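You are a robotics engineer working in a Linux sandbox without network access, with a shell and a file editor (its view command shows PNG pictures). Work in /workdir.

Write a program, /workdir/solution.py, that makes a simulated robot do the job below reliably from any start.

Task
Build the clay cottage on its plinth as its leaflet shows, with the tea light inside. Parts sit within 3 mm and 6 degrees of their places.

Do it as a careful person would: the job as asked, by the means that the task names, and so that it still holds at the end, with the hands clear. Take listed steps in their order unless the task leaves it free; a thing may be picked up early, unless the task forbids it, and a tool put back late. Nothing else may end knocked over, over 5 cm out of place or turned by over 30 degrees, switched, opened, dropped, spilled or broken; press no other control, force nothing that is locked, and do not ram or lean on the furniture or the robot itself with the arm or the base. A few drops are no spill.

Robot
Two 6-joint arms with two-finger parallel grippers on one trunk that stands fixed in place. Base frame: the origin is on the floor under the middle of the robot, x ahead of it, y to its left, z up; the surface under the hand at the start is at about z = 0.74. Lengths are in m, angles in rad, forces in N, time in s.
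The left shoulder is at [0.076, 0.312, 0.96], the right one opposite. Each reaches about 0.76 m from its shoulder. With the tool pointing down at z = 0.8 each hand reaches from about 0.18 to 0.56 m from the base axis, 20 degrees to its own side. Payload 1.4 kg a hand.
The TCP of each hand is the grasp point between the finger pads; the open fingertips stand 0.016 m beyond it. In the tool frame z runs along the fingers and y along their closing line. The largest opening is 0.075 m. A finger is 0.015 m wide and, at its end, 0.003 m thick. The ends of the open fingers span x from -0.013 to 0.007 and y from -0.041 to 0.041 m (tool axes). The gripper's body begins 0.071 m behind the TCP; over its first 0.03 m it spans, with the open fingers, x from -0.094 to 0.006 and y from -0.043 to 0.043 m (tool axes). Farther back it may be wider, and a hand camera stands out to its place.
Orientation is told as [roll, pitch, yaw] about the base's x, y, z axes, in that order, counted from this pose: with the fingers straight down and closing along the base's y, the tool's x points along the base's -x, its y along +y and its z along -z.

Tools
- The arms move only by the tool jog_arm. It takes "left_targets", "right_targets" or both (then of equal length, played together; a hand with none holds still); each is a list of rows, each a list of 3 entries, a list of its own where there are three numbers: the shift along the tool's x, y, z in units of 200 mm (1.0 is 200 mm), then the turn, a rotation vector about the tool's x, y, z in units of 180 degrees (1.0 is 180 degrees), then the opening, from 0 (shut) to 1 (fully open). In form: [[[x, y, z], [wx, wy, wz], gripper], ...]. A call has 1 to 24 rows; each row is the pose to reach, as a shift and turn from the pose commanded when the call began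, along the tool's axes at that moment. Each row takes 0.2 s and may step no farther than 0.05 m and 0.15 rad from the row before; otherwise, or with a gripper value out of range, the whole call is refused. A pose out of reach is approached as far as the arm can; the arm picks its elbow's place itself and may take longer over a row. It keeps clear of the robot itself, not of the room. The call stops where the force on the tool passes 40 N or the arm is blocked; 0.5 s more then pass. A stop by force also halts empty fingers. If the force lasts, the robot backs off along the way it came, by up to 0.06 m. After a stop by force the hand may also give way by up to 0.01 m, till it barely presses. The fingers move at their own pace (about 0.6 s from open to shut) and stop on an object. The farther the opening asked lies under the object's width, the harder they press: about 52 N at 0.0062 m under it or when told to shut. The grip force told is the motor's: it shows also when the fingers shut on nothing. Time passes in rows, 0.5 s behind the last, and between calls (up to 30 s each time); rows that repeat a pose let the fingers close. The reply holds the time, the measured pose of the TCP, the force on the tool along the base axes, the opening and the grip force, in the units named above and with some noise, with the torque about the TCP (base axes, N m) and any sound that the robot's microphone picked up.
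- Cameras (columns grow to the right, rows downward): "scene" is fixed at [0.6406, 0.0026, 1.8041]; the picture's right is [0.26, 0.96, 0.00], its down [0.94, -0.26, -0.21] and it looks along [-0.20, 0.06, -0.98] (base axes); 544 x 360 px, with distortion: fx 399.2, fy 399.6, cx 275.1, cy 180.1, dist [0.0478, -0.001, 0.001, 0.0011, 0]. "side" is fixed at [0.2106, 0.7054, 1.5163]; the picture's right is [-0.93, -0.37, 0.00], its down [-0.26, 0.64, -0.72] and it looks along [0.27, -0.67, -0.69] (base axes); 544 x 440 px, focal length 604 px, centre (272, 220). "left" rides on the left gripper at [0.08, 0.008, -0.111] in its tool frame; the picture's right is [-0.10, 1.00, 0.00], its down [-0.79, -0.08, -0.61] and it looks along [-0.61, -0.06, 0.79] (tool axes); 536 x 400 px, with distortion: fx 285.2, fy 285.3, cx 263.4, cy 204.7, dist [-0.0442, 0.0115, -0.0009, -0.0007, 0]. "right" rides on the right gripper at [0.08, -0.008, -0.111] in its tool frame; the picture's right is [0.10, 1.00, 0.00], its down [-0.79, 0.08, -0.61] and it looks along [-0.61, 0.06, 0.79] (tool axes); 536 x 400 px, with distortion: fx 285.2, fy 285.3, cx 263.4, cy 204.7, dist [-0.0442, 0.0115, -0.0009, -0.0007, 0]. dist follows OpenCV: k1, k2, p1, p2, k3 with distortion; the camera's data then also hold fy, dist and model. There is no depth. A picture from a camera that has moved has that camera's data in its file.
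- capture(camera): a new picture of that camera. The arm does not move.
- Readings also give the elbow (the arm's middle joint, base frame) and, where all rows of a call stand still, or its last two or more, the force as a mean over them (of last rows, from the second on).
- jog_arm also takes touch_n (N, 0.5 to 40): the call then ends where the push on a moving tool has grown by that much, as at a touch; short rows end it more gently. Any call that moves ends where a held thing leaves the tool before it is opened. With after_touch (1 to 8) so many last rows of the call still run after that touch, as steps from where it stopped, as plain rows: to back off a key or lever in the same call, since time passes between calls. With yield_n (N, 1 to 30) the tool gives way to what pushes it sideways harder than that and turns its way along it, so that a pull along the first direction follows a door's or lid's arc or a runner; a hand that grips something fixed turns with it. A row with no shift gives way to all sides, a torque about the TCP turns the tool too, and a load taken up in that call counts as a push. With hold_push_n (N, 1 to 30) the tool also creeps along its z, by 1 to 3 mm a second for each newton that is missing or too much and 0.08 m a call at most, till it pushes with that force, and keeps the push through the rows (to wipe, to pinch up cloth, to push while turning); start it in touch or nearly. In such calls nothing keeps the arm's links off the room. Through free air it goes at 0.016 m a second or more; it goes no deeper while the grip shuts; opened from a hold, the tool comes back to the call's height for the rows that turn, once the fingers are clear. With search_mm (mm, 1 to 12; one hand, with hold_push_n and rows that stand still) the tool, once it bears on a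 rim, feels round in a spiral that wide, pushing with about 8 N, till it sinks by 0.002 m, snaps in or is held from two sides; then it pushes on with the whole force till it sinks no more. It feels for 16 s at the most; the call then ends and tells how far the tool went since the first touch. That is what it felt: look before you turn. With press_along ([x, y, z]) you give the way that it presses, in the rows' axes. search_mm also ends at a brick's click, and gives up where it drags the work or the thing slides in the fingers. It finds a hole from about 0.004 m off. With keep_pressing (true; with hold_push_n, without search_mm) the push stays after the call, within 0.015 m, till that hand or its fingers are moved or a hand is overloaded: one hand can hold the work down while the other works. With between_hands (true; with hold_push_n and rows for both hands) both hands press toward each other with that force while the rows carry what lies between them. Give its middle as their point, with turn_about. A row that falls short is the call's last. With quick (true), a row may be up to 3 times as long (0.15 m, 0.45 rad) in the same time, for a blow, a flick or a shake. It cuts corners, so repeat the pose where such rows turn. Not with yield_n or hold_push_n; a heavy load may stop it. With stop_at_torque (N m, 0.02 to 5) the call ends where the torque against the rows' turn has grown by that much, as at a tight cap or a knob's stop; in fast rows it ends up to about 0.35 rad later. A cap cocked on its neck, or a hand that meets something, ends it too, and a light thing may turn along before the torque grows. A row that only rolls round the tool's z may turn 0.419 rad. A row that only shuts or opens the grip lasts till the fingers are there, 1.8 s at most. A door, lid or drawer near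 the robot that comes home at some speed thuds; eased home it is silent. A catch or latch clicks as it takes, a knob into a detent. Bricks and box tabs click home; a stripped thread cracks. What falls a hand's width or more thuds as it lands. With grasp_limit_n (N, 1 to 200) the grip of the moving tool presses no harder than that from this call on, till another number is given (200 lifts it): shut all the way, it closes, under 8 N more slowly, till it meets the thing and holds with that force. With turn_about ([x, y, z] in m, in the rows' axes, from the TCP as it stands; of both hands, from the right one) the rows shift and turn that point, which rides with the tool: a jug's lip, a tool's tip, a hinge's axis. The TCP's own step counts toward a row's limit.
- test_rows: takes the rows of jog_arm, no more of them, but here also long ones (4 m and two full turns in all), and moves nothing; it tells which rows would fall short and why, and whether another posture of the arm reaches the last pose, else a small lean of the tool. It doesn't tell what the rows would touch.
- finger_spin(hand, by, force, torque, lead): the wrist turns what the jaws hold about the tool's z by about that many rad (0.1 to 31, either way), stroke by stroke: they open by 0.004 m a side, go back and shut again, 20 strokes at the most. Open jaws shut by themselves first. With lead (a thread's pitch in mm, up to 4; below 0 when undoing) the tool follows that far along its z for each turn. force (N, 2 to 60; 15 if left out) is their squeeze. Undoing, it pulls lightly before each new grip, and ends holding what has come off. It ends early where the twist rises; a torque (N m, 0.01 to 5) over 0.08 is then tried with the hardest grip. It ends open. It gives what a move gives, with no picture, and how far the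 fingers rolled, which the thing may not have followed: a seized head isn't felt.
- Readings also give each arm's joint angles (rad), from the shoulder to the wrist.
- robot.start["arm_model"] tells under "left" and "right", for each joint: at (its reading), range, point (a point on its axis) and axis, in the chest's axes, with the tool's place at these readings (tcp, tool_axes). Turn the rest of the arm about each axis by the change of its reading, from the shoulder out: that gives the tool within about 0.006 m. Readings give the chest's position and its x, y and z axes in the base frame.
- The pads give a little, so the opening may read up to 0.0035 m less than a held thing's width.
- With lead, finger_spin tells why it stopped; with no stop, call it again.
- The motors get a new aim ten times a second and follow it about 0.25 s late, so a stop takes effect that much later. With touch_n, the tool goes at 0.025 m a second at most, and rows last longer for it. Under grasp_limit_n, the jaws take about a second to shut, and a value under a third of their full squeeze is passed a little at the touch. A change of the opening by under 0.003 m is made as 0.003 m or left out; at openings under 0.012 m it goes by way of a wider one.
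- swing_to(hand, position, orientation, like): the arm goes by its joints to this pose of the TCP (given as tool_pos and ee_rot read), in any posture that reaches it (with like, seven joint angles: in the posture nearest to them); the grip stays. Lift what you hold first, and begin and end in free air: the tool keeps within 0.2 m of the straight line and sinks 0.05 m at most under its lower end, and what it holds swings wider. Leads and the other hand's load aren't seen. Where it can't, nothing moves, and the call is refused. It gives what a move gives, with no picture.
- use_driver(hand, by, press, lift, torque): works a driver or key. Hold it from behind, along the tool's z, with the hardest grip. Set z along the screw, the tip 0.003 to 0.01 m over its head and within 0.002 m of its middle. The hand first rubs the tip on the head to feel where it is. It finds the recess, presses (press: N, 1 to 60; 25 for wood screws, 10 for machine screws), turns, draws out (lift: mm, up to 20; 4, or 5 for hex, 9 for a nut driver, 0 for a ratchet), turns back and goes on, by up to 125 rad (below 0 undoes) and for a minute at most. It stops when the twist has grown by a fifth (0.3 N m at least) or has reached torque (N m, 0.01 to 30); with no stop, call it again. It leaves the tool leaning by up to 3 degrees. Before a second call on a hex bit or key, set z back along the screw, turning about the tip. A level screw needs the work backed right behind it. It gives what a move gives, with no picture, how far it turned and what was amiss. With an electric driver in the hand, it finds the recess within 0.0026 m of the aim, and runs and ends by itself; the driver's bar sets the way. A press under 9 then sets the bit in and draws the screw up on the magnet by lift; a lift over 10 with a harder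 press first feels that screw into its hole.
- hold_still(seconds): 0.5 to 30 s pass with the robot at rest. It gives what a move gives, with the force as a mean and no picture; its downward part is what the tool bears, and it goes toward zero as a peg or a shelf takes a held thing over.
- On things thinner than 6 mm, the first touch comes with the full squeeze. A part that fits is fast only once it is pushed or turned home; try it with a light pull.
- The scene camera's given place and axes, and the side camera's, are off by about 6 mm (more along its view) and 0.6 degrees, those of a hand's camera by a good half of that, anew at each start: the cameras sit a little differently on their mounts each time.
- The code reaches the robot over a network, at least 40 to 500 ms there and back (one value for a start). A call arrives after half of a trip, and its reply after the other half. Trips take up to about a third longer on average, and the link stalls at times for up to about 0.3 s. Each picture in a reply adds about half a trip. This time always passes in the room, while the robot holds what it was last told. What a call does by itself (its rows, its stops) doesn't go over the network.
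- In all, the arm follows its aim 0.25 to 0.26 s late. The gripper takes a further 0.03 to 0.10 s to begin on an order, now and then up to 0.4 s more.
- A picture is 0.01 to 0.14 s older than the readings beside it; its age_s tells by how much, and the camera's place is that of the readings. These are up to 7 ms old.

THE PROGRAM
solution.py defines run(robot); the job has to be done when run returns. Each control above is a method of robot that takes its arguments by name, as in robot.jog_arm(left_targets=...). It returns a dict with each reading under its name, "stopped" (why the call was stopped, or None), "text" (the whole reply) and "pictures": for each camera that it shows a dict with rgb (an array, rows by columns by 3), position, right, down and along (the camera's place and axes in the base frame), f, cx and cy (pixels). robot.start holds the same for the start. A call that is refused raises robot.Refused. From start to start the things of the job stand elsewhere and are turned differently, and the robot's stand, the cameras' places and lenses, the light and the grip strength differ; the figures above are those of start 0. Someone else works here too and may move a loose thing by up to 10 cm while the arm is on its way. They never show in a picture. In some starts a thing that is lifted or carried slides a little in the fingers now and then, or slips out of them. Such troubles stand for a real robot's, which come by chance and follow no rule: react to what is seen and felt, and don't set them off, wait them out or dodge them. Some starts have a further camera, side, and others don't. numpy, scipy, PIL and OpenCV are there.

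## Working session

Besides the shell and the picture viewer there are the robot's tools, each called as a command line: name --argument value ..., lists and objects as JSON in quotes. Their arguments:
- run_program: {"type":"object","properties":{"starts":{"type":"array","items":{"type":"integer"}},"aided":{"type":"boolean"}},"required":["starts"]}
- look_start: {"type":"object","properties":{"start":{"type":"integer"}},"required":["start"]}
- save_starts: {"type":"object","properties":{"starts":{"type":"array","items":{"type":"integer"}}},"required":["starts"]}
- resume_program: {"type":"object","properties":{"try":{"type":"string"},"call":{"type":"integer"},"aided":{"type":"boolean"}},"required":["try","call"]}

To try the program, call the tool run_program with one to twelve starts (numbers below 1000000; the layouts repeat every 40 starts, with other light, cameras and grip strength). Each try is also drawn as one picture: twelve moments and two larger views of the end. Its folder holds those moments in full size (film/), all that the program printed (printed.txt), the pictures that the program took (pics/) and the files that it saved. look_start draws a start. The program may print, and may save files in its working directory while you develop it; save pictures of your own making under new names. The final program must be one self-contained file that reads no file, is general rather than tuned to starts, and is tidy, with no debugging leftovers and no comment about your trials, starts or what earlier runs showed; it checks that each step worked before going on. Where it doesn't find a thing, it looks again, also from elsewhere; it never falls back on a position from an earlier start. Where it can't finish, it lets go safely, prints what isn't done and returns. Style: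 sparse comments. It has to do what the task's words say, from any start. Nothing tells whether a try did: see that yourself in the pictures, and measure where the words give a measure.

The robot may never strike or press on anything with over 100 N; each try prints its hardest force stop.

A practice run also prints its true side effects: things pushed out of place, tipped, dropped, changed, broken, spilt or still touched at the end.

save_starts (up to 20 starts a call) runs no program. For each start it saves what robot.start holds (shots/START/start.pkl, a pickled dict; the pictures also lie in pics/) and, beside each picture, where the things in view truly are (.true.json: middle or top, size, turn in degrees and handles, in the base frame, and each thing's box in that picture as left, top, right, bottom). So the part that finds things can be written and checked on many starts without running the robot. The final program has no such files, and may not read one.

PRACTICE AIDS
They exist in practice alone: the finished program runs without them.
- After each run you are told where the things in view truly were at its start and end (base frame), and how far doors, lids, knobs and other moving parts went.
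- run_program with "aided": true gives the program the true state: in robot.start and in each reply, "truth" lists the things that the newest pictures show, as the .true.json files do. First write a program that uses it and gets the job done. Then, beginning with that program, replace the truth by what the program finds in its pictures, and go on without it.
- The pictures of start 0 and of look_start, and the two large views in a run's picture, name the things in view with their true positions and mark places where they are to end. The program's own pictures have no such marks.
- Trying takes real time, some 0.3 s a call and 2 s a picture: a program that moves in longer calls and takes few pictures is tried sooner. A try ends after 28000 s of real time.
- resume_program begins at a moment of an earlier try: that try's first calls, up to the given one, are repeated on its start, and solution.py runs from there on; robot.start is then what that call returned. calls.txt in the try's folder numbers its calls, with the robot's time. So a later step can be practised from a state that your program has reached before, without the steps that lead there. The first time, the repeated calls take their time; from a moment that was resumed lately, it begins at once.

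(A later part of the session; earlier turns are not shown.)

```bash
cd /workdir && cat src/a_base.py src/b_geo.py src/c_kit.py
```

```text
"""Builds the tea-light cottage on its plinth, in the order of the leaflet.

Solid models of the kit are matched to the edges in each picture. One Kalman filter holds the
places of all things together with the errors of the arms and cameras. Grasps and paths are
planned on those models, and every part is checked by eye once it has been let go.
"""
import collections
import copy
import functools
import itertools

import cv2
import numpy as np
from scipy.ndimage import gaussian_filter1d
from scipy.spatial import ConvexHull
from scipy.spatial.transform import Rotation

MM = 1e-3
DEG = np.pi / 180
TABLE = 0.74
FULL_OPENING = 0.075
FAR = 0.04


# ---------------------------------------------------------------- poses

def turn(vector):
    return cv2.Rodrigues(np.array(vector, float))[0]


def rx(angle):
    return turn((angle, 0, 0))


def ry(angle):
    return turn((0, angle, 0))


def rz(angle):
    return turn((0, 0, angle))


def pose(p=(0, 0, 0), R=None):
    T = np.eye(4)
    T[:3, 3] = p
    if R is not None:
        T[:3, :3] = R
    return T


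def spot(x, y, z, yaw=0):
    """A pose from millimetres and degrees."""
    return pose(np.array([x, y, z]) * MM, rz(yaw * DEG))


def inv(T):
    return pose(-T[:3, :3].T @ T[:3, 3], T[:3, :3].T)


def app(T, points):
    return np.asarray(points, float) @ T[:3, :3].T + T[:3, 3]


def exp(twist):
    return pose(twist[:3], turn(twist[3:]))


def log(T):
    return np.r_[T[:3, 3], Rotation.from_matrix(T[:3, :3]).as_rotvec()]


def difference(A, B):
    """The shift and the turn that lead from B to A, along the outer axes."""
    return log(pose(A[:3, 3] - B[:3, 3], A[:3, :3] @ B[:3, :3].T))


def adjoint(T):
    R = T[:3, :3]
    return np.block([[R, np.cross(T[:3, 3], R.T).T], [np.zeros((3, 3)), R]])


def shifted(T, by):
    T = T.copy()
    T[..., :3, 3] += by
    return T


def raised(T, height):
    return shifted(T, (0, 0, height))


def between(A, B, share):
    return A @ exp(log(inv(A) @ B) * share)


def norm(v):
    return np.linalg.norm(v, axis=-1)


def heading(T):
    return np.arctan2(T[1, 0], T[0, 0])


# ---------------------------------------------------------------- kinematics

SIGN = {'left': 1, 'right': -1}
DOWN = np.diag([-1.0, 1.0, -1.0])
LOWER = np.array([-1.9, -1.536, 0.035, -1.536, 0.035, -2.059])
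UPPER = np.array([1.5, 2.059, 3.054, 1.536, 3.107, 2.059])
UPPER_ARM, FOREARM, CRANK = 0.264, np.hypot(0.06, 0.245), np.arctan2(0.06, 0.245)


def shoulder(s):
    return np.array([0.06, 0.3 * s, 0.96])


def joint_axes(s):
    return np.array([[0, 0, -s], [0, 1, 0], [0, 1, 0], [0, 1, 0], [-s, 0, 0], [0, 1, 0]], float)


def links(s, q):
    """The frames of the six joints and, last, of the tool."""
    offsets = [shoulder(s), (0.02, 0, 0), (0, 0, UPPER_ARM), (-0.06, 0, 0.245), (0, 0, 0.074), (0, 0, 0)]
    frames, T = [], np.eye(4)
    for offset, axis, angle in zip(offsets, joint_axes(s), q):
        T = T @ pose(offset, turn(axis * angle))
        frames.append(T)
    return frames + [T @ pose((0.044, -0.1663 * s, 0), rx(s * np.pi / 2))]


def solve_joints(s, T):
    """Joint angles for one tool pose or a stack of them, and how far they stay from any limit."""
    R = T[..., :3, :3]
    wrist = T[..., :3, 3] - R @ (0.044, 0, 0.1663) - shoulder(s)
    azimuth = np.arctan2(wrist[..., 1], wrist[..., 0])
    c, n = np.cos(azimuth)[..., None], np.sin(azimuth)[..., None]
    out, across, up = c * R[..., 0, :] + n * R[..., 1, :], c * R[..., 1, :] - n * R[..., 0, :], R[..., 2, :]
    q5 = np.arccos(np.clip(-s * across[..., 2], -1, 1))
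    q6 = np.arctan2(-s * across[..., 0], across[..., 1])
    pitch = (np.arctan2(out[..., 2], up[..., 2]) + np.pi / 2) % (2 * np.pi) - np.pi / 2
    x = np.hypot(wrist[..., 0], wrist[..., 1]) - 0.02 - 0.074 * np.sin(pitch)
    z = wrist[..., 2] - 0.074 * np.cos(pitch)
    bend = np.arccos(np.clip((x * x + z * z - UPPER_ARM ** 2 - FOREARM ** 2) / (2 * UPPER_ARM * FOREARM), -1, 1))
    q2 = np.arctan2(x, z) - np.arctan2(FOREARM * np.sin(bend), UPPER_ARM + FOREARM * np.cos(bend))
    q = np.stack([-s * azimuth, q2, bend + CRANK, pitch - q2 - bend - CRANK, q5, q6], -1)
    room = np.minimum(np.minimum(q - LOWER, UPPER - q).min(-1), np.minimum(bend - 0.2, np.sin(q5) - 0.3))
    return q, room


def gravity_torques(s, frames):
    masses = [(1, 1.3, (0, 0, 0.13)), (2, 1.0, (-0.05, 0, 0.12)), (3, 0.85, (0, 0, 0.06)), (6, 0.75, (-0.04, 0, -0.08))]
    torques = np.zeros(6)
    for j, axis in enumerate(joint_axes(s)):
        lever = sum(m * (app(frames[k], c) - frames[j][:3, 3]) for k, m, c in masses if k >= j)
        torques[j] = 9.81 * (frames[j][:3, :3] @ axis) @ (-lever[1], lever[0], 0)
    return torques


def camera_mount(s):
    return pose((0.0804, 0.008 * s, -0.1108), turn((-0.4965, -0.5474, 1.6018) if s > 0 else (-0.5335, -0.4837, 1.4156)))


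def tool_pose(p, yaw=0, pitch=0, roll=0):
    """Fingers down, then leaning forward by pitch and sideways by roll."""
    return pose(p, rz(yaw) @ ry(-pitch) @ rx(roll) @ DOWN)


# ---------------------------------------------------------------- solids and drawing

class Model:
    """Flat-faced solids, given in millimetres, with sample points along their edges."""

    def __init__(self):
        self.verts, self.faces, self.mats, self.sunk, self.solids = [], [], [], [], []

    def _ring(self, poly, z, T):
        poly = np.array(poly, float)
        if np.sum(poly[:, 0] * np.roll(poly[:, 1], -1) - poly[:, 1] * np.roll(poly[:, 0], -1)) < 0:
            poly = poly[::-1]
        points = np.c_[poly, np.full(len(poly), z)] * MM
        self.verts += list(points if T is None else app(T, points))
        return list(range(len(self.verts) - len(poly), len(self.verts)))

    def _face(self, loops, mat, sunk=False):
        self.faces.append(loops)
        self.mats.append(mat)
        self.sunk.append(sunk)

    def _band(self, low, high, mat, sunk=False):
        for i in range(len(low)):
            self._face([[low[i - 1], low[i], high[i], high[i - 1]]], mat, sunk)

    def _top(self, ring, z, pockets, mat, T):
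        loops = [ring]
        for poly, depth, *island in pockets:
            rim, floor = self._ring(poly, z, T), self._ring(poly, z - depth, T)
            self._band(floor[::-1], rim[::-1], mat, True)
            loops.append(rim[::-1])
            if island:
                foot, head = self._ring(island[0], z - depth, T), self._ring(island[0], z, T)
                self._band(foot, head, mat, True)
                self._face([floor, foot[::-1]], mat, True)
                self._top(head, z, island[1], mat, T)
            else:
                self._face([floor], mat, True)
        self._face(loops, mat)
        return loops

    def loft(self, sections, mat, holes=(), pockets=(), T=None):
        first = len(self.verts)
        rings = [self._ring(poly, z, T) for poly, z in sections]
        self.solids.append(slice(first, len(self.verts)))
        for low, high in zip(rings, rings[1:]):
            self._band(low, high, mat)
        z0, z1 = sections[0][1], sections[-1][1]
        bottom, top = [rings[0][::-1]], self._top(rings[-1], z1, pockets, mat, T)
        for hole in holes:
            low, high = self._ring(hole, z0, T), self._ring(hole, z1, T)
            self._band(low[::-1], high[::-1], mat, True)
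            bottom.append(low)
            top.append(high[::-1])
        self._face(bottom, mat)
        return self

    def prism(self, poly, z0, z1, mat, **features):
        return self.loft([(poly, z0), (poly, z1)], mat, **features)

    def plate(self, outline, thickness, mat, holes=()):
        """An outline in the x-z plane, drawn out along y."""
        return self.prism(outline, -thickness / 2, thickness / 2, mat, holes=holes, T=pose(R=rx(np.pi / 2)))

    def lathe(self, profile, mat, sides=20, **features):
        return self.loft([(circle(0, 0, r, sides), z) for r, z in profile], mat, **features)

    def done(self, spacing=1.5, grain=4):
        V = self.verts = np.array(self.verts)
        self.mats, self.sunk = np.array(self.mats), np.array(self.sunk)
        normals = np.array([np.cross(V[f[0]], np.roll(V[f[0]], -1, 0)).sum(0) for f in self.faces])
        self.normals = normals / norm(normals)[:, None].clip(1e-15)
        self.anchor = np.array([f[0][0] for f in self.faces])
        owner = {(a, b): k for k, f in enumerate(self.faces) for loop in f for a, b in zip(loop, loop[1:] + loop[:1])}
        rows = []
        for (a, b), k in owner.items():
            if a < b and self.normals[k] @ self.normals[owner[b, a]] < 0.9999:
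                n = max(1, round(norm(V[b] - V[a]) / (spacing * MM)))
                rows += [(a, b, k, owner[b, a], (i + 0.5) / n) for i in range(n)]
        rows = np.array(rows)
        self.ends, self.sides, self.share = rows[:, :2].astype(int), rows[:, 2:4].astype(int), rows[:, 4:]
        along = V[self.ends[:, 1]] - V[self.ends[:, 0]]
        self.points = V[self.ends[:, 0]] + self.share * along
        self.tangents = along / norm(along)[:, None].clip(1e-12)
        self.sharp = (self.normals[self.sides[:, 0]] * self.normals[self.sides[:, 1]]).sum(1) < 0.75
        self.spacing = spacing * MM
        self.middle = (V.min(0) + V.max(0)) / 2
        self.radius = norm(V - self.middle).max()
        self.hulls = [bounding_planes(V[solid]) for solid in self.solids]
        self.skin = np.concatenate([skin(V[solid], grain * MM) for solid in self.solids])
        self.fuzz = 0.6 * max(grain - 4, 0) * MM
        self.bounds = V.min(0) - FAR, V.max(0) + FAR
        return self

    def distances(self, points):
        """About how far points lie outside the solids' convex hulls."""
        found = np.full(len(points), FAR)
        near = np.all((points > self.bounds[0]) & (points < self.bounds[1]), 1)
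        for planes in self.hulls if near.any() else ():
            found[near] = np.minimum(found[near], (planes[:, :3] @ points[near].T + planes[:, 3:]).max(0))
        return found


class Block:
    """A solid whose place is taken as given."""
    known = True

    def __init__(self, model, T):
        self.model, self.T = model, T


class Crowd:
    """Solids on a floor, to be kept clear of."""

    def __init__(self, bodies, floor=TABLE):
        self.solids = [(body.model, inv(body.T)) for body in bodies if body.known]
        self.floor = floor

    def distances(self, points):
        return np.min([points[:, 2] - self.floor] + [model.distances(app(T, points)) for model, T in self.solids], 0)

    def room(self, blocks):
        room = FAR
        for block in blocks:
            points, middle = app(block.T, block.model.skin), app(block.T, block.model.middle)
            room = min(room, points[:, 2].min() - self.floor)
            for model, T in self.solids:
                at = app(T, middle)
                if norm(at - at.clip(*model.bounds)) < block.model.radius:
                    room = min(room, model.distances(app(T, points)).min() - block.model.fuzz)
        return room


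def bounding_planes(points):
    normals = np.r_[ConvexHull(points).equations[:, :3], np.eye(3), -np.eye(3)]
    kept = normals[:1]
    for normal in normals:
        if (kept @ normal).max() < 0.995:
            kept = np.r_[kept, [normal]]
    return np.c_[kept, -(points @ kept.T).max(0)]


def skin(points, step):
    """Points that cover a convex hull."""
    hull = ConvexHull(points)
    found = [points[hull.vertices]]
    for corners in points[hull.simplices]:
        n = int(norm(corners - np.roll(corners, 1, 0)).max() / step) + 1
        found.append(np.array([(i, j, n - i - j) for i in range(n + 1) for j in range(n + 1 - i)]) / n @ corners)
    found = np.concatenate(found)
    return found[np.unique(np.round(found / step), axis=0, return_index=True)[1]]


def arc(x, y, r, start, end, steps):
    return [(x + r * np.cos(a * DEG), y + r * np.sin(a * DEG)) for a in np.linspace(start, end, steps + 1)]


def circle(x, y, r, sides=20, squash=1):
    return np.array(arc(0, 0, r, 0, 360, sides)[:-1]) * (1, squash) + (x, y)


def box(x0, x1, y0, y1):
    return [(x0, y0), (x1, y0), (x1, y1), (x0, y1)]


def slot(x, y, length, width):
    return box(x - length / 2, x + length / 2, y - width / 2, y + width / 2)


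def rounded(hx, hy, r, steps):
    corners = [(1, 1), (-1, 1), (-1, -1), (1, -1)]
    return [p for k, (a, b) in enumerate(corners) for p in arc(a * (hx - r), b * (hy - r), r, 90 * k, 90 * k + 90, steps)]


def mirrored(half):
    return list(half) + [(-x, y) for x, y in half[::-1] if x > 1e-6]


class Lens:
    """A camera's optics. Pixels are those of the ideal pinhole until they are bent."""

    def __init__(self, picture):
        self.f = np.array([picture['f'], picture.get('fy', picture['f'])], float)
        self.c = np.array([picture['cx'], picture['cy']], float)
        self.dist = np.array(picture.get('dist', np.zeros(5)), float)
        self.h, self.w = picture['rgb'].shape[:2]

    def pixel(self, X):
        return X[..., :2] / X[..., 2:].clip(1e-3) * self.f + self.c

    def ray(self, uv):
        return np.concatenate([(uv - self.c) / self.f, np.ones_like(uv[..., :1])], -1)

    def bend(self, uv):
        k1, k2, p1, p2, k3 = self.dist
        x, y = np.moveaxis((uv - self.c) / self.f, -1, 0)
        r = np.minimum(x * x + y * y, 2.5)
        xy = np.stack([x * k + 2 * p1 * x * y + p2 * (r + 2 * x * x), y * k + p1 * (r + 2 * y * y) + 2 * p2 * x * y], -1)
        return xy * self.f + self.c

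    def inside(self, uv, margin):
        return np.all((uv > margin) & (uv < (self.w - 1 - margin, self.h - 1 - margin)), -1)

    def sample(self, image, uv):
        at = self.bend(uv).astype(np.float32)
        return cv2.remap(image, at[..., 0], at[..., 1], cv2.INTER_LINEAR, borderMode=cv2.BORDER_REPLICATE)

    def pick(self, image, uv):
        at = np.round(uv).astype(int)
        return image[at[..., 1].clip(0, self.h - 1), at[..., 0].clip(0, self.w - 1)]


def clip_near(P, near):
    out = []
    for a, b in zip(P, np.roll(P, -1, 0)):
        if a[2] >= near:
            out.append(a)
        if (a[2] >= near) != (b[2] >= near):
            out.append(a + (b - a) * (near - a[2]) / (b[2] - a[2]))
    return np.array(out).reshape(-1, 3)


def draw(lens, items, nearest=0.012):
    """Inverse depth, item number and face number per pixel, for (model, pose in the camera) items."""
    near = np.zeros((lens.h, lens.w), np.float32)
    item = np.full((lens.h, lens.w), -1, np.int16)
    face = np.zeros((lens.h, lens.w), np.int16)
    xs = ((np.arange(lens.w) - lens.c[0]) / lens.f[0]).astype(np.float32)
    ys = ((np.arange(lens.h) - lens.c[1]) / lens.f[1]).astype(np.float32)[:, None]
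    for k, (model, T) in enumerate(items):
        V = app(T, model.verts)
        uv = lens.pixel(V)
        whole = V[:, 2].min() > nearest
        if V[:, 2].max() < nearest or (whole and ((uv.max(0) < 0).any() or (uv.min(0) > (lens.w, lens.h)).any())):
            continue
        N = model.normals @ T[:3, :3].T
        offset = (N * V[model.anchor]).sum(1)
        for j in np.flatnonzero(offset < -1e-6):
            loops = [uv[loop] if whole else lens.pixel(clip_near(V[loop], nearest)) for loop in model.faces[j]]
            if len(loops[0]) < 3:
                continue
            lo, hi = loops[0].min(0), loops[0].max(0)
            x0, y0 = max(int(lo[0]), 0), max(int(lo[1]), 0)
            x1, y1 = min(int(hi[0]) + 2, lens.w), min(int(hi[1]) + 2, lens.h)
            if x1 <= x0 or y1 <= y0:
                continue
            mask = np.zeros((y1 - y0, x1 - x0), np.uint8)
            cv2.fillPoly(mask, [np.int32((p - (x0, y0)) * 16) for p in loops if len(p) > 2], 1, shift=4)
            a, b, c = np.float32(N[j] / offset[j])
            here = np.minimum(a * xs[x0:x1] + b * ys[y0:y1] + c, 1 / max(V[model.faces[j][0], 2].min(), nearest))
            window = np.s_[y0:y1, x0:x1]
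            hit = (mask > 0) & (here > near[window])
            near[window][hit] = here[hit]
            item[window][hit] = k
            face[window][hit] = j
    return near, item, face


# ---------------------------------------------------------------- the robot and the kit

DARK, LAWN, WHITE, WOOD, TILE, BLUE, BROWN, FIR, LIME, STONE, FLAME, CREAM, CLOTH = range(13)


def gripper():
    rows = [(-68, -92, 4, 25), (-51, -92, 4, 24.5), (-47.4, -64.3, 4.18, 22.25), (-12.1, -28.55, 0.57, 7.5), (14.3, -5.75, -0.11, 2.79)]
    model = Model()
    for s in 1, -1:
        model.loft([(box(far, 6.05, s * (inner + 37.5), s * (outer + 37.5)), z) for z, far, inner, outer in rows], DARK)
    model.prism(box(-94, 6, -36, 36), -100, -60, DARK).done(2)
    model.skin = model.skin[(model.skin[:, 2] > -0.03) | (np.arange(len(model.skin)) % 3 == 0)]
    return model


@functools.lru_cache(maxsize=None)
def gripper_at(opening):
    """The fingers at an opening, which is given in tenths of a millimetre."""
    model = copy.copy(GRIPPER)
    shift = (FULL_OPENING - opening * MM / 10) / 2
    for name in 'verts', 'points', 'skin':
        points = getattr(GRIPPER, name).copy()
        points[:, 1] -= np.sign(points[:, 1]) * (np.abs(points[:, 1]) > 0.037) * shift
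        setattr(model, name, points)
    sides = [np.sign(GRIPPER.verts[solid, 1].sum().round(6)) for solid in GRIPPER.solids]
    model.hulls = [planes + np.outer(planes[:, 1], (0, 0, 0, side * shift)) for planes, side in zip(GRIPPER.hulls, sides)]
    return model


def blocks(*sides):
    model = Model()
    for x0, x1, y0, y1, z0, z1 in sides:
        model.prism(box(x0, x1, y0, y1), z0, z1, DARK)
    return model.done(100, 14)


def plinth():
    pockets = [(slot(0, 12, 76.8, 74), 8, slot(0, 12, 59.2, 56.4), [(circle(0, 12, 19.6, 32), 5)]),
               (slot(-16.5, -39.5, 7.8, 22.8), 8), (slot(66, -38, 52.8, 7.8), 8),
               (circle(-80, 34, 4.4, 14), 10), (circle(80, 27, 4.4, 14), 10)]
    model = Model().prism(rounded(108, 68, 40, 6), -14, 0, LAWN, pockets=pockets)
    for x, y in (4, -40.3), (9, -56.3):
        model.prism(circle(x, y, 8.25, 20, 0.73), -0.1, 0.15, WHITE)
    return model.done(2.5, 12)


def board(hx, hy):
    return Model().prism(rounded(hx, hy, 6, 3), -14.5, 0, WOOD).done(3, 12)


def panes(z, size, bar):
    return [slot(a * (size + bar) / 2, z + b * (size + bar) / 2, size, size) for a in (-1, 1) for b in (-1, 1)]


def gable(holes):
    outline = mirrored([(38, 0), (38, 45), (46, 48), (52.4, 56), (47.6, 59.3), (44.3, 55), (0, 86)])
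    return Model().plate(outline, 8, WHITE, holes).done()


def fence():
    top = [(x + dx, z) for x in (22, 11, 0, -11, -22) for dx, z in [(4, 24.7), (4, 30), (0, 34), (-4, 30), (-4, 24.7)]]
    return Model().plate([(-26, 0), (26, 0)] + top, 7, BROWN, [slot(x, 16, 3, 9) for x in (-16.5, -5.5, 5.5, 16.5)]).done()


def roof():
    model = Model().prism(box(-24.2, 24.2, -44, 44), 1, 8.2, TILE).prism(box(-17, 13, -26, 26), 0, 1, TILE)
    return model.plate([(-15.1, 8.2), (11.8, 8.2), (3.8, 22.4)], 20, WHITE).done()


def ridge():
    model = Model().prism(rounded(11, 44, 2.5, 2), 9, 21.2, TILE, pockets=[(circle(0, 0, 3.3, 14), 8)])
    return model.prism(box(-2.9, 2.9, -26.4, 26.4), 0, 9, TILE).done()


def on_peg(radius, length, mat):
    return Model().lathe([(radius - 1, 0), (radius, 1.2), (radius, length)], mat, 12)


GRIPPER = gripper()
WRIST = blocks((-96, 7, -48, 48, -100, -66), (-100, -8, -40, 40, -210, -100), (-8, 66, -14, 14, -120, -104), (63, 103, -27, 27, -135, -95))
LIMBS = {1: blocks((-40, 40, -45, 45, -40, 300)), 2: blocks((-95, 30, -40, 40, -35, 270)), 3: blocks((-35, 35, -42, 42, -35, 100))}
STAND = blocks((-100, 130, -420, 420, 800, 900), (0, 120, 240, 360, 900, 1030), (0, 120, -360, -240, 900, 1030))

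MODELS = {
    'plinth': plinth(),
    'slotted board': board(98, 73),
    'peg board': board(95, 50),
    'tea light': Model().lathe([(19, 0), (19, 16.5)], CREAM, 32).lathe([(1.5, 16.5), (4.3, 25.4), (0.6, 35.6)], FLAME, 10).done(),
    'doorway gable': gable([[(-10.3, 10), (10.3, 10)] + arc(0, 38.9, 10.3, 0, 180, 8), circle(0, 64.8, 5.5, 14)]),
    'window gable': gable(panes(40.3, 11.8, 3)),
    'wall': Model().plate(box(-28, 28, 0, 55), 8, WHITE, panes(32.5, 10, 2.5)).done(),
    'fence': fence(),
    'door': Model().plate([(-11, 0), (11, 0)] + arc(0, 34, 11, 0, 180, 10), 7, BLUE, [circle(0, 34, 3.4, 12)]).done(),
    'roof': roof(),
    'ridge': ridge(),
    'chimney': on_peg(3.1, 8.2, STONE).lathe([(8.6, 8.2), (8.6, 27)], STONE).lathe([(9.5, 27), (9.5, 32)], TILE, holes=[circle(0, 0, 5.1)]).done(),
    'poplar': on_peg(4, 16, BROWN).lathe([(7, 16), (12, 23), (12.4, 45), (11.3, 52), (8.7, 62), (2.8, 72)], FIR).done(),
    'round tree': on_peg(4, 13.5, BROWN).lathe([(10, 13.5), (15.8, 20), (16.2, 31.5), (15.3, 36.7), (6.4, 44)], LIME, 24).done(),
}

# Where the boards hold their parts.
STORE = {
    'slotted board': {'doorway gable': spot(-52, 55, -9), 'window gable': spot(52, 55, -9), 'wall 1': spot(-52, 0, -9),
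                      'wall 2': spot(52, 0, -9), 'fence': spot(-52, -55, -9), 'door': spot(52, -55, -9)},
    'peg board': {'ridge': spot(-66.6, 0, -9), 'chimney': spot(-19.5, 0, -8), 'poplar': spot(25, 0, -10.5), 'round tree': spot(70, 0, -10)},
}

# The leaflet's steps, with each part's possible places on the plinth.
SLOPE = spot(0, 0, 78) @ pose(R=ry(35 * DEG)) @ spot(29.8, 0, -1)
PLACES = {
    'tea light': [spot(0, 12, -5)],
    'doorway gable': [spot(0, -20.6, -8)],
    'window gable': [spot(0, 44.6, -8)],
    'wall': [spot(x, 12, -8, 90) for x in (-34, 34)],
    'fence': [spot(66, -38, -8)],
    'door': [spot(-16.5, -39.5, -8, 90)],
    'roof': [spot(0, 12, 0, yaw) @ SLOPE for yaw in (0, 180)],
    'ridge': [spot(0, 12, 71.8)],
    'chimney': [spot(0, 12, 84.8)],
    'poplar': [spot(-80, 34, -10)],
    'round tree': [spot(80, 27, -10)],
}
STEPS = [('tea light',), ('doorway gable', 'window gable'), ('wall 1', 'wall 2'), ('fence', 'door'),
         ('roof 1', 'roof 2'), ('ridge',), ('chimney',), ('poplar', 'round tree')]
PARTS = [name for step in STEPS for name in step]
ROUND = 'tea light', 'chimney', 'poplar', 'round tree'
```

```bash
cd /workdir && cat src/d_world.py src/e_view.py
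```

```text
# ---------------------------------------------------------------- what is known, and how well

def spread(shift, angle):
    """Six standard deviations from millimetres and degrees, each one number or three."""
    return np.r_[np.ones(3) * shift * MM, np.ones(3) * angle * DEG]


class Filter:
    """The joint covariance of all errors. Each owner folds corrections into its own values."""

    def __init__(self):
        self.P = np.zeros((0, 0))
        self.owners = []

    def allot(self, owner, sd):
        first = len(self.P)
        self.P = np.pad(self.P, (0, len(sd)))
        self.P[first:, first:] = np.diag(np.square(sd))
        self.owners.append(owner)
        return slice(first, len(self.P))

    def fade(self, at, keep, sd):
        self.P[at] *= np.reshape(keep, (-1, 1))
        self.P[:, at] *= keep
        self.P[at, at] += np.diag(np.square(sd))

    def update(self, D, information, pull):
        PD = self.P @ D.T
        gain = PD @ np.linalg.inv(np.eye(len(D)) + information @ D @ PD)
        self.P -= gain @ information @ PD.T
        self.P = (self.P + self.P.T) / 2
        step = gain @ pull
        for owner in self.owners:
            owner.correct(step[owner.at])

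    def state(self):
        return self.P.copy(), [dict(vars(owner)) for owner in self.owners]

    def restore(self, state):
        self.P = state[0].copy()
        for owner, values in zip(self.owners, state[1]):
            vars(owner).update(values)


class Frame:
    """A camera or a body, placed relative to what carries it."""

    def __init__(self, filter, name, model=None):
        self.filter, self.name, self.model = filter, name, model
        self.kind = name.rstrip(' 12')
        self.parent = self.local = None
        self.at = filter.allot(self, np.zeros(6))

    @property
    def known(self):
        return self.local is not None and (self.parent is None or self.parent.known)

    @property
    def T(self):
        return self.local if self.parent is None else self.parent.T @ self.local

    def jacobian(self):
        J = np.zeros((6, len(self.filter.P))) if self.parent is None else self.parent.jacobian()
        J[:, self.at] += adjoint(self.T)
        return J

    def correct(self, step):
        if self.local is not None:
            self.local = self.local @ exp(step)

    def put(self, parent, local, sd):
        self.parent, self.local = parent, local
        self.filter.fade(self.at, 0, np.zeros(6))
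        self.loosen(sd)

    def hand_to(self, parent, sd):
        self.put(parent, self.T if parent is None else inv(parent.T) @ self.T, sd)

    def loosen(self, sd):
        """Adds doubt along the frame's own axes, or along those of the tool that holds it."""
        A = (adjoint(inv(self.local)) if self.model and isinstance(self.parent, Tool) else np.eye(6)) * sd
        if self.kind in ROUND:
            A[5] = 0
        self.filter.P[self.at, self.at] += A @ A.T

    def seen_at(self, T, camera, sd):
        D = adjoint(inv(self.T)) @ (self.jacobian() - camera.jacobian())
        self.filter.update(D, np.diag(sd ** -2), log(inv(self.T) @ T) / sd ** 2)


class Tool:
    """Where a hand truly is: each joint's reading plus a learnt error and a wandering slack."""

    # Per joint: offset, two terms of the angle, sag under load, play under load, play by direction, slack.
    PRIOR = np.array([[30] * 6, [20, 25, 20, 20, 15, 10], [15, 15, 15, 10, 10, 5], [0, 2, 3, 10, 10, 5],
                      [0, 0, 0, 5, 4, 5], [3, 1, 1, 2, 2, 2], [2, 2, 2.5, 3, 3, 3]]) * 1e-3
    USUAL = np.array([0.2, 0.6, 1.4, 1.1, 1.57, 0])
    USUAL_LOAD = np.array([0, 9.0, 6.0, 0, 0, 0])
    known = True

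    def __init__(self, filter, s, reading):
        self.filter, self.s = filter, s
        self.errors = np.zeros_like(self.PRIOR)
        self.at = filter.allot(self, self.PRIOR.ravel())
        self.reading, self.direction = reading, np.zeros(6)
        self.read(reading)

    def terms(self, q):
        load = gravity_torques(self.s, links(self.s, q))
        return np.array([np.ones(6), np.sin(q - self.USUAL), 1 - np.cos(q - self.USUAL), load - self.USUAL_LOAD,
                         np.tanh(load / 0.05), self.direction, np.ones(6)])

    def read(self, reading):
        travel = reading - self.reading
        keep = np.exp(-np.abs(travel) / 0.15 - norm(travel) / 0.6 - 0.02)
        self.errors = np.r_[self.errors[:-1], self.errors[-1:] * keep]
        self.filter.fade(slice(self.at.stop - 6, self.at.stop), keep, self.PRIOR[-1] * np.sqrt(1 - keep ** 2))
        self.direction = np.clip(self.direction + travel / 0.005, -1, 1)
        self.reading, self.basis = reading, self.terms(reading)
        self.correct(0 * self.PRIOR.ravel())

    def correct(self, step):
        self.errors = self.errors + step.reshape(-1, 6)
        self.q = self.reading + (self.errors * self.basis).sum(0)
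        *self.joints, self.T = links(self.s, self.q)

    def jacobian(self):
        axes = np.array([F[:3, :3] @ axis for F, axis in zip(self.joints, joint_axes(self.s))])
        screws = np.c_[np.cross([F[:3, 3] for F in self.joints], axes), axes].T
        J = np.zeros((6, len(self.filter.P)))
        J[:, self.at] = (screws[:, None] * self.basis).reshape(6, -1)
        return J

    def reading_for(self, q):
        """What the joints will read when they truly stand at q."""
        errors = self.errors.copy()
        errors[-1] *= np.exp(-np.abs(q - self.q) / 0.15 - norm(q - self.q) / 0.6)
        return q - (errors * self.terms(q - self.q + self.reading)).sum(0)


# ---------------------------------------------------------------- seeing

# Per material: log(red / green) and log(blue / green) against white, and log brightness against the table top.
PALETTE = np.array([(-0.03, 0.04, -2.5, -0.5), (-0.09, -0.22, -0.3, 0.9), (0, 0, -0.1, 1.2), (0.11, -0.2, -0.2, 1.0),
                    (0.55, -0.22, -0.6, 0.9), (-0.5, 0.4, -1.2, 0.6), (0.3, -0.26, -1.2, 0.3), (-0.36, -0.29, -1.4, 0.2),
                    (-0.2, -0.6, -0.7, 0.8), (0.03, -0.04, -0.7, 0.6), (0.22, -0.55, -0.3, 1.0), (-0.01, -0.06, -0.4, 1.2), (-0.17, -0.04, -0.7, 0.4)])


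class Match:
    """How well a body's model agrees with a picture."""

    def __init__(self, edges=0, fit=0.0, pixels=0, fill=0.0):
        self.edges, self.fit, self.pixels, self.fill = edges, fit, pixels, fill

    @property
    def good(self):
        return self.edges >= 12 and self.fit > 0.55 and (self.fill > 0.4 or self.pixels < 30)

    @property
    def absent(self):
        return self.edges >= 40 and self.pixels > 150 and not self.good


class View:
    """One picture, and the bodies that are expected in it."""

    def __init__(self, camera, picture, bodies, screens):
        self.camera, self.bodies, self.screens = camera, bodies, screens
        self.lens = Lens(picture)
        self.image = picture['rgb'].astype(np.float32)
        self.grid = np.stack(np.meshgrid(np.arange(self.lens.w), np.arange(self.lens.h)), -1).astype(np.float32)
        self.flat = cv2.GaussianBlur(self.lens.sample(self.image, self.grid), (0, 0), 0.7)
        self.renders = 0
        self.render()
        self.balance()

    def render(self):
        self.renders, self.stale = self.renders + 1, False
        self.shown = [b for b in self.bodies + self.screens if b.known]
        to_camera = inv(self.camera.T)
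        self.drawn = [to_camera @ b.T for b in self.shown]
        self.near, self.item, self.face = draw(self.lens, [(b.model, T) for b, T in zip(self.shown, self.drawn)])
        self.farthest = cv2.erode(self.near, np.ones((3, 3)))
        self.mat = np.full(self.item.shape, -1, np.int8)
        self.shade = np.ones(self.item.shape, np.float32)
        for k, body in enumerate(self.shown):
            here = self.item == k
            self.mat[here] = body.model.mats[self.face[here]]
            self.shade[here] = self.shading(body)[self.face[here]]
        self.hidden = cv2.dilate(np.uint8(self.mat == DARK), np.ones((7, 7))) > 0

    @staticmethod
    def shading(body):
        return (0.7 + 0.3 * body.model.normals @ body.T[2, :3]) * np.where(body.model.sunk, 0.6, 1)

    def ground(self, uv, height):
        rays = self.lens.ray(uv) @ self.camera.T[:3, :3].T
        eye = self.camera.T[:3, 3]
        return eye + rays * ((height - eye[2]) / np.minimum(rays[..., 2:], -1e-6))

    @staticmethod
    def tones(rgb):
        level = np.log(rgb.clip(0) + 8)
        return np.stack([level[..., 0] - level[..., 1], level[..., 2] - level[..., 1], level.max(-1)], -1)

    def balance(self):
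        """Takes the camera's colour cast and exposure from the bare table top."""
        x, y, _ = np.moveaxis(self.ground(self.grid[::4, ::4], TABLE), -1, 0)
        bare = (self.item[::4, ::4] < 0) & (x > 0.2) & (x < 0.8) & (np.abs(y) < 0.42)
        tones = self.tones(self.flat[::4, ::4][bare])
        cloth = getattr(self.camera, 'cloth', np.array([-0.14, -0.11, 5.0]))
        for width in 0.08, 0.06, 0.04, 0.04:
            weight = np.exp(-0.5 * (norm(tones[:, :2] - cloth[:2]) / width) ** 2) * (tones[:, 2] > 4.4) * (tones[:, 2] < 5.4)
            cloth = (weight @ tones + 50 * cloth) / (weight.sum() + 50)
        self.camera.cloth = cloth
        self.neutral = np.float32(cloth - (*PALETTE[CLOTH, :2], 0))

    def balanced(self, rgb):
        """Tones without the cast, which itself fades in the highlights."""
        return self.tones(rgb) - self.neutral * (1 - ((rgb[..., 1:2] - 200) / 55).clip(0, 1) * np.float32((0.8, 0.8, 0)))

    def likeness(self, rgb, mat, lenient=1.0):
        """From 0 to 1, how much colours look like a material, be it pale with light or deep in shade."""
        tone, proto = self.balanced(rgb), np.float32(PALETTE[mat])
        hue, size = proto[..., :2], norm(proto[..., :2])
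        depth = ((tone[..., :2] * hue).sum(-1) / (size ** 2 + 1e-6)).clip(0.65, 1.6)
        miss = norm(tone[..., :2] - depth[..., None] * hue) / (0.04 + 0.13 * size)
        stray = (tone[..., 2] - tone[..., 2].clip(proto[..., 2], proto[..., 3])) / 0.2
        glare = ((rgb.min(-1) - 225) / 20).clip(0, 1) * (size < 0.1) * (proto[..., 3] > 1)
        return np.maximum(np.exp(-0.5 * (miss ** 2 + (stray / lenient ** 2) ** 2) / lenient ** 2), glare)

    def outline(self, body):
        """The body's edge samples that should show, with the side on which its face lies and what lies beyond."""
        k = self.shown.index(body)
        model, T, lens = body.model, self.drawn[k], self.lens
        X = app(T, model.points)
        front = ((model.normals @ T[:3, :3].T)[model.sides] * X[:, None]).sum(2) < 0
        uv = lens.pixel(X)
        along = lens.pixel(X + model.spacing * model.tangents @ T[:3, :3].T) - uv
        length = norm(along).clip(1e-9)
        normal = np.c_[along[:, 1], -along[:, 0]] / length[:, None] * np.where(front[:, :1], 1, -1)
        face = np.where(front[:, 0], model.sides[:, 0], model.sides[:, 1])
        ok = (front[:, 0] != front[:, 1]) | (front.all(1) & model.sharp)
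        ok &= lens.inside(uv, 5) & (X[:, 2] > 0.02) & (length > 0.25 * model.spacing * lens.f[0] / X[:, 2].clip(0.02))
        ok &= lens.pick(self.farthest, uv) < 1 / (X[:, 2] * 0.985).clip(0.01)
        ok &= lens.pick(self.mat, uv + 1.6 * normal) == model.mats[face]
        beyond = lens.pick(self.mat, uv - 1.6 * normal)
        if body in self.screens:
            ok &= (beyond != DARK) & (model.points[:, 2] > -0.05) & (uv[:, 1] < 0.71 * lens.h)
        else:
            ok &= ~lens.pick(self.hidden, uv)
        contrast = np.log(self.shading(body)[face] / lens.pick(self.shade, uv - 1.6 * normal))
        ok &= (beyond != model.mats[face]) | (np.abs(contrast) > 0.2)
        i = np.flatnonzero(ok)
        return i, normal[i], model.mats[face[i]], beyond[i], contrast[i], np.minimum(length[i] / 6, 1)

    def crossings(self, uv, normal, reach, mat, beyond, contrast):
        """Along each normal: the offsets of the likeliest edges in the picture, and their weights."""
        steps = np.arange(-reach - 2.5, reach + 2.6, 0.5)
        lines = uv[:, None] + steps[:, None] * normal[:, None]
        profile = np.mean([self.lens.sample(self.image, lines + w * normal[:, None, ::-1] * (1, -1)) for w in (-1.2, 0, 1.2)], 0)
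        slope = gaussian_filter1d(profile, 1.3, axis=1, order=1) * 2
        strength = norm(slope)
        peak = np.zeros_like(strength)
        peak[:, 4:-4] = strength[:, 4:-4] * (strength[:, 4:-4] > strength[:, 3:-5]) * (strength[:, 4:-4] >= strength[:, 5:-3])
        j = np.argsort(-peak, 1)[:, :3 + int(reach) // 5].clip(4, len(steps) - 5)
        row = np.arange(len(uv))[:, None]
        a, b, c = strength[row, j - 1], strength[row, j], strength[row, j + 1]
        offset = steps[j] + 0.25 * ((a - c) / np.minimum(a - 2 * b + c, -1e-6)).clip(-2, 2)
        inner, outer = (self.likeness(profile[row, j + o], mat[:, None], 1.7) for o in (4, -4))
        polarity = slope[row, j].sum(2) * np.sign(contrast)[:, None] > 0
        darker = profile[row, j + np.where(contrast > 0, -4, 4)[:, None]].max(2) < 0.6 * profile[row, j + np.where(contrast > 0, 4, -4)[:, None]].max(2)
        crease = polarity * np.maximum(inner, outer) * np.maximum(np.minimum(inner, outer), 0.7 * darker)
        border = inner * (1.05 - outer / (outer + inner + 1e-3) * 1.6).clip(0.1, 1)
        weight = np.where((mat == beyond)[:, None], crease, border) * ((peak[row, j] - 3) / 8).clip(0, 1)
        return offset, weight

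    def motion(self, X, normal):
        """How far, in pixels, points move along their normals for a twist in the camera's axes."""
        g = np.c_[normal * self.lens.f / X[:, 2:], -(normal * self.lens.f * X[:, :2]).sum(1) / X[:, 2] ** 2]
        return np.c_[g, np.cross(X, g)]

    def fit(self, body):
        """Draws the model onto the picture's edges and, if they agree, tells the filter. Returns the share that agrees."""
        i, normal, mat, beyond, contrast, worth = self.outline(body)
        if len(i) < 12:
            return len(i), 0.0, False
        to_camera = inv(self.camera.T)
        T, points = to_camera @ body.T, body.model.points[i]
        D = adjoint(to_camera) @ (body.jacobian() - self.camera.jacobian())
        prior = D @ body.filter.P @ D.T
        uv, J = self.lens.pixel(app(T, points)), self.motion(app(T, points), normal)
        doubt = np.percentile(np.sqrt(((J @ prior) * J).sum(1).clip(0)), 90)
        reach = np.ceil(np.clip(3 * doubt + 1.5, 3, 45))
        offset, weight = self.crossings(uv, normal, reach, mat, beyond, contrast)
        if body not in self.screens:
            weight = weight * ~self.lens.pick(self.hidden, uv[:, None] + offset[..., None] * normal[:, None])
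        rough = reach > 7
        expected, width = np.zeros(len(i)), max(doubt, 0.8)
        if rough:
            shifts = np.array(list(itertools.product(np.linspace(-reach, reach, 21), repeat=2)))
            width, few = max(reach / 8, 1.5), slice(None, None, 1 + len(i) // 300)
            miss = offset[few] - (shifts @ normal[few].T)[..., None]
            votes = (weight[few] * np.exp(-0.5 * (miss / width) ** 2)).max(2) @ worth[few]
            expected = normal @ shifts[np.argmax(votes * np.exp(-0.1 * (norm(shifts) / reach) ** 2))]
            width *= 1.5
        twist = np.zeros(6)
        for width in np.geomspace(width, 1.0 if rough else 0.7, 9):
            odds = weight * np.exp(-0.5 * ((offset - expected[:, None]) / width) ** 2)
            odds /= odds.sum(1, keepdims=True) + 0.08
            trust = odds.sum(1)
            X = app(exp(twist) @ T, points)
            J = self.motion(X, normal)
            goal = (odds * offset).sum(1) / trust.clip(1e-9) - ((self.lens.pixel(X) - uv) * normal).sum(1) + J @ twist
            weighted = J.T * (trust * worth / (0.8 * width) ** 2)
            information, pull = weighted @ J, weighted @ goal
            twist = prior @ np.linalg.solve(np.eye(6) + information @ prior, pull)
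            expected = ((self.lens.pixel(app(exp(twist) @ T, points)) - uv) * normal).sum(1)
        agree = ((weight > 0.15) & (np.abs(offset - expected[:, None]) < (1.6 if rough else 1.1))).any(1)
        share = agree @ worth / worth.sum()
        if share < 0.35 or twist @ np.linalg.solve(prior + 1e-12 * np.eye(6), twist) > 45:
            return len(i), min(share, 0.3), False
        about = adjoint(pose(X.mean(0)))
        floor = about @ np.diag(np.square(spread(0.08, 0.08) * (1 + 3 * X[:, 2].mean()) * (4 if rough else 1))) @ about.T
        soften = np.linalg.inv(np.eye(6) + information @ floor) / (6 if rough else 1)
        body.filter.update(D, soften @ information, soften @ pull)
        return len(i), share, rough

    def fill(self, body):
        """How many pixels the body should cover, and the share of them that have its colours."""
        here = cv2.erode(np.uint8(self.item == self.shown.index(body)), np.ones((3, 3))) > 0
        rows, columns = np.nonzero(here & (~self.hidden | (body in self.screens)) & (self.shade > 0.5))
        if not len(rows):
            return 0, 0.0
        few = np.s_[rows[::1 + len(rows) // 800], columns[::1 + len(rows) // 800]]
        return len(rows), np.mean(self.likeness(self.flat[few], self.mat[few], 1.5) > 0.25)

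    def match(self, body):
        """Fits a body, coarsely at first where its place is in doubt."""
        if self.stale:
            self.render()
        for _ in range(3):
            edges, share, rough = self.fit(body)
            if not rough:
                break
            self.render()
        return Match(edges, share, *self.fill(body))

    def follow(self, body, spreads, guesses=None, enough=0.75):
        """Lets a body stray ever farther from each guess of its place until it matches well. A poor match changes nothing."""
        before = kept = body.filter.state()
        best, renders = None, self.renders
        for k, (sd, local) in enumerate(itertools.product(spreads, guesses or [body.local])):
            body.filter.restore(before)
            self.stale |= self.renders != renders or guesses is not None
            body.local = local
            body.loosen(sd)
            match = self.match(body)
            if best is None or match.good and (not best.good or match.fit > best.fit + (0.1 if guesses is None else 0)):
                best, kept = match, body.filter.state() if match.good else before
            if best.good and best.fit > enough or best.edges < 30:
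                break
        body.filter.restore(kept)
        self.stale |= self.renders != renders and (k > 0 or not best.good)
        return best

    def pixels(self, body):
        return np.count_nonzero(self.item == self.shown.index(body)) if body in self.shown else 0

    def cloth(self):
        red, blue, _ = np.moveaxis(self.balanced(self.flat), -1, 0)
        return (self.likeness(self.flat, CLOTH, 1.3) > 0.3) & (red < -0.11) & (red < blue - 0.06)

    def table_top(self):
        """The outline of the table, as far as the picture shows it."""
        _, labels, stats, _ = cv2.connectedComponentsWithStats(cv2.morphologyEx(np.uint8(self.cloth()), cv2.MORPH_OPEN, np.ones((3, 3))))
        areas = stats[1:, cv2.CC_STAT_AREA]
        rows, columns = np.nonzero(np.isin(labels, 1 + np.flatnonzero(areas > 0.08 * areas.max())))
        points = self.ground(np.c_[columns, rows], TABLE)[:, :2]
        points = points[norm(points) < 1.3]
        return points[ConvexHull(points).vertices]

    def over(self, outline):
        """The pixels in which the inside of an outline on the table would show."""
        equations = ConvexHull(outline).equations
        coarse = (self.ground(self.grid[::2, ::2], TABLE)[..., :2] @ equations[:, :2].T + equations[:, 2]).max(-1) < 0
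        return cv2.resize(np.uint8(coarse), None, fx=2, fy=2, interpolation=cv2.INTER_NEAREST)[:self.lens.h, :self.lens.w] > 0

    def search(self, group, attitudes, unseen, floor):
        """Tries a group of models in each attitude on each patch of its main colour. Returns the best score and pose."""
        model = group[0][0]
        main, pad = model.mats[0], 300
        mats = {mat for member, _ in group for mat in member.mats}
        like = {mat: self.likeness(self.flat, mat, 1.15 if mat == main else 1.6) for mat in mats}
        patches = cv2.morphologyEx(np.uint8((like[main] > 0.4) & ~unseen), cv2.MORPH_CLOSE, np.ones((3, 3)))
        level = np.log(self.flat.max(-1) + 8)
        like['sunk'] = ((cv2.dilate(level, np.ones((7, 7))) - level) / 0.5).clip(0, 1)
        like['around'] = 0.4 * like[main] + 0.5 * (1 - self.likeness(self.flat, CLOTH, 2)) * (self.item < 0)
        like = {key: np.pad(np.float32(np.where(unseen, 0.3, image)), pad, constant_values=0.3) for key, image in like.items()}
        _, _, stats, centres = cv2.connectedComponentsWithStats(patches)
        to_camera, best = inv(self.camera.T), (0.0, None)
        for (_, _, width, height, area), centre in zip(stats[1:], centres[1:]):
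            ground = floor(self.ground(centre, TABLE + 0.015))
            size = model.radius * self.lens.f[0] / app(to_camera, self.ground(centre, ground))[2]
            if not max(0.2 * size ** 2, 12) < area < 12 * size ** 2:
                continue
            reach = int(min(0.5 * size + 0.5 * max(max(width, height) - 2 * size, 0) + 3, 90))
            for R in attitudes:
                verts = model.verts @ R.T
                lift = ground - verts[:, 2].min()
                middle = pose(R=R) @ pose(model.middle * (1, 1, 0))
                middle[2, 3] = verts[:, 2].mean()
                T = pose(self.ground(centre, lift + middle[2, 3]) - middle[:3, 3], R)
                score, shift = self.correlate([(m, to_camera @ T @ local) for m, local in group], like, pad, reach)
                if score > best[0]:
                    uv = self.lens.pixel(app(to_camera, T[:3, 3]))
                    best = score, pose(self.ground(uv + shift, T[2, 3]), R)
        return best

    def correlate(self, items, like, pad, reach):
        """The best shift of a drawing on the maps of likeness, and its score."""
        _, item, face = draw(self.lens, items)
        x, y, w, h = cv2.boundingRect(np.uint8(item >= 0))
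        if np.sum(item >= 0) < 40:
            return 0.0, None
        rim = int(np.clip(0.06 * max(w, h), 4, 12))
        item, face = (np.pad(image[y:y + h, x:x + w], rim, constant_values=-1) for image in (item, face))
        mat, sunk = np.full(item.shape, -1), np.zeros(item.shape, bool)
        for k, (model, _) in enumerate(items):
            mat[item == k], sunk[item == k] = model.mats[face[item == k]], model.sunk[face[item == k]]
        masks = {'sunk': sunk, **{key: (mat == key) & ~sunk for key in np.unique(mat[mat >= 0])}}
        window = np.s_[y + pad - rim - reach:y + pad + h + rim + reach, x + pad - rim - reach:x + pad + w + rim + reach]

        def mean(key, mask):
            return cv2.matchTemplate(like[key][window], np.float32(mask), cv2.TM_CCORR) / max(mask.sum(), 1)

        weights = {key: np.sqrt(mask.sum()) * (0.4 if key == 'sunk' else 1) for key, mask in masks.items() if mask.sum() > 16}
        score = sum(weight * mean(key, masks[key]) for key, weight in weights.items()) / max(sum(weights.values()), 1)
        inner, outer = (cv2.dilate(np.uint8(item >= 0), np.ones((2 * r + 1,) * 2)) for r in (1, rim))
        _, top, _, at = cv2.minMaxLoc(np.float32(score - mean('around', outer - inner)))
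        return top, np.array(at) - reach

    def blobs(self, unseen, width):
        """Patches on the table of at least that width: their outlines, and the shares of white and of dark in them."""
        size = 2 * int(width / 2 * self.lens.f[0] / (self.camera.T[2, 3] - TABLE)) + 1
        other = np.uint8(~self.cloth() & ~unseen)
        other = cv2.morphologyEx(other, cv2.MORPH_CLOSE, np.ones((3, 3)))
        count, labels = cv2.connectedComponents(cv2.morphologyEx(other, cv2.MORPH_OPEN, cv2.getStructuringElement(cv2.MORPH_ELLIPSE, (size, size))))
        for k in range(1, count):
            rows, columns = np.nonzero(labels == k)
            points = np.float32(self.ground(np.c_[columns, rows], TABLE)[:, :2] / MM)
            outline = cv2.approxPolyDP(cv2.convexHull(points), 3, True)[:, 0]
            if len(outline) > 2:
                yield outline, *(np.mean(self.likeness(self.flat[rows, columns], mat, 1.5) > 0.4) for mat in (WHITE, DARK))

    def leaflets(self, unseen):
        """Wedges for the leaflets, which lean back from a foot that faces the robot."""
        cloth = self.cloth()
        for outline, white, _ in self.blobs(unseen, 0.07):
            if white < 0.45 or cv2.contourArea(outline) < 6000:
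                continue
            sides = np.roll(outline, -1, 0) - outline
            k = np.argmax(-sides[:, 1] * (sides[:, 1] / norm(sides)) ** 4)
            T = spot(*outline[k], TABLE / MM, np.arctan2(sides[k, 0], -sides[k, 1]) / DEG)
            x, y, _ = app(inv(T), np.c_[outline * MM, np.full(len(outline), TABLE)]).T / MM
            ends = np.array([y[x < 60].min(), y[x < 60].max()])
            beyond = self.lens.pixel(app(inv(self.camera.T) @ T, np.array([(10, ends[0] - 25, 0), (10, ends[1] + 25, 0)]) * MM))
            hidden = ~(self.lens.inside(beyond, 0) & self.lens.pick(cloth, beyond))
            ends += np.array([-1, 1]) * (10 + hidden * max(420 - np.ptp(ends), 0))
            yield Block(Model().plate([(0, 0), (200, 0), (146, 265), (140, 265)], np.ptp(ends), WHITE).done(100, 25), T @ spot(0, ends.mean(), 0))

    def clutter(self, unseen, width):
        """Blocks for whatever else stands on the table; dark and white things are taken for tall ones."""
        return [Block(Model().prism(outline, 0, 75 if max(white, dark) > 0.4 else 35, CLOTH).done(100, 20), pose((0, 0, TABLE)))
                for outline, white, dark in self.blobs(unseen, width)]
```

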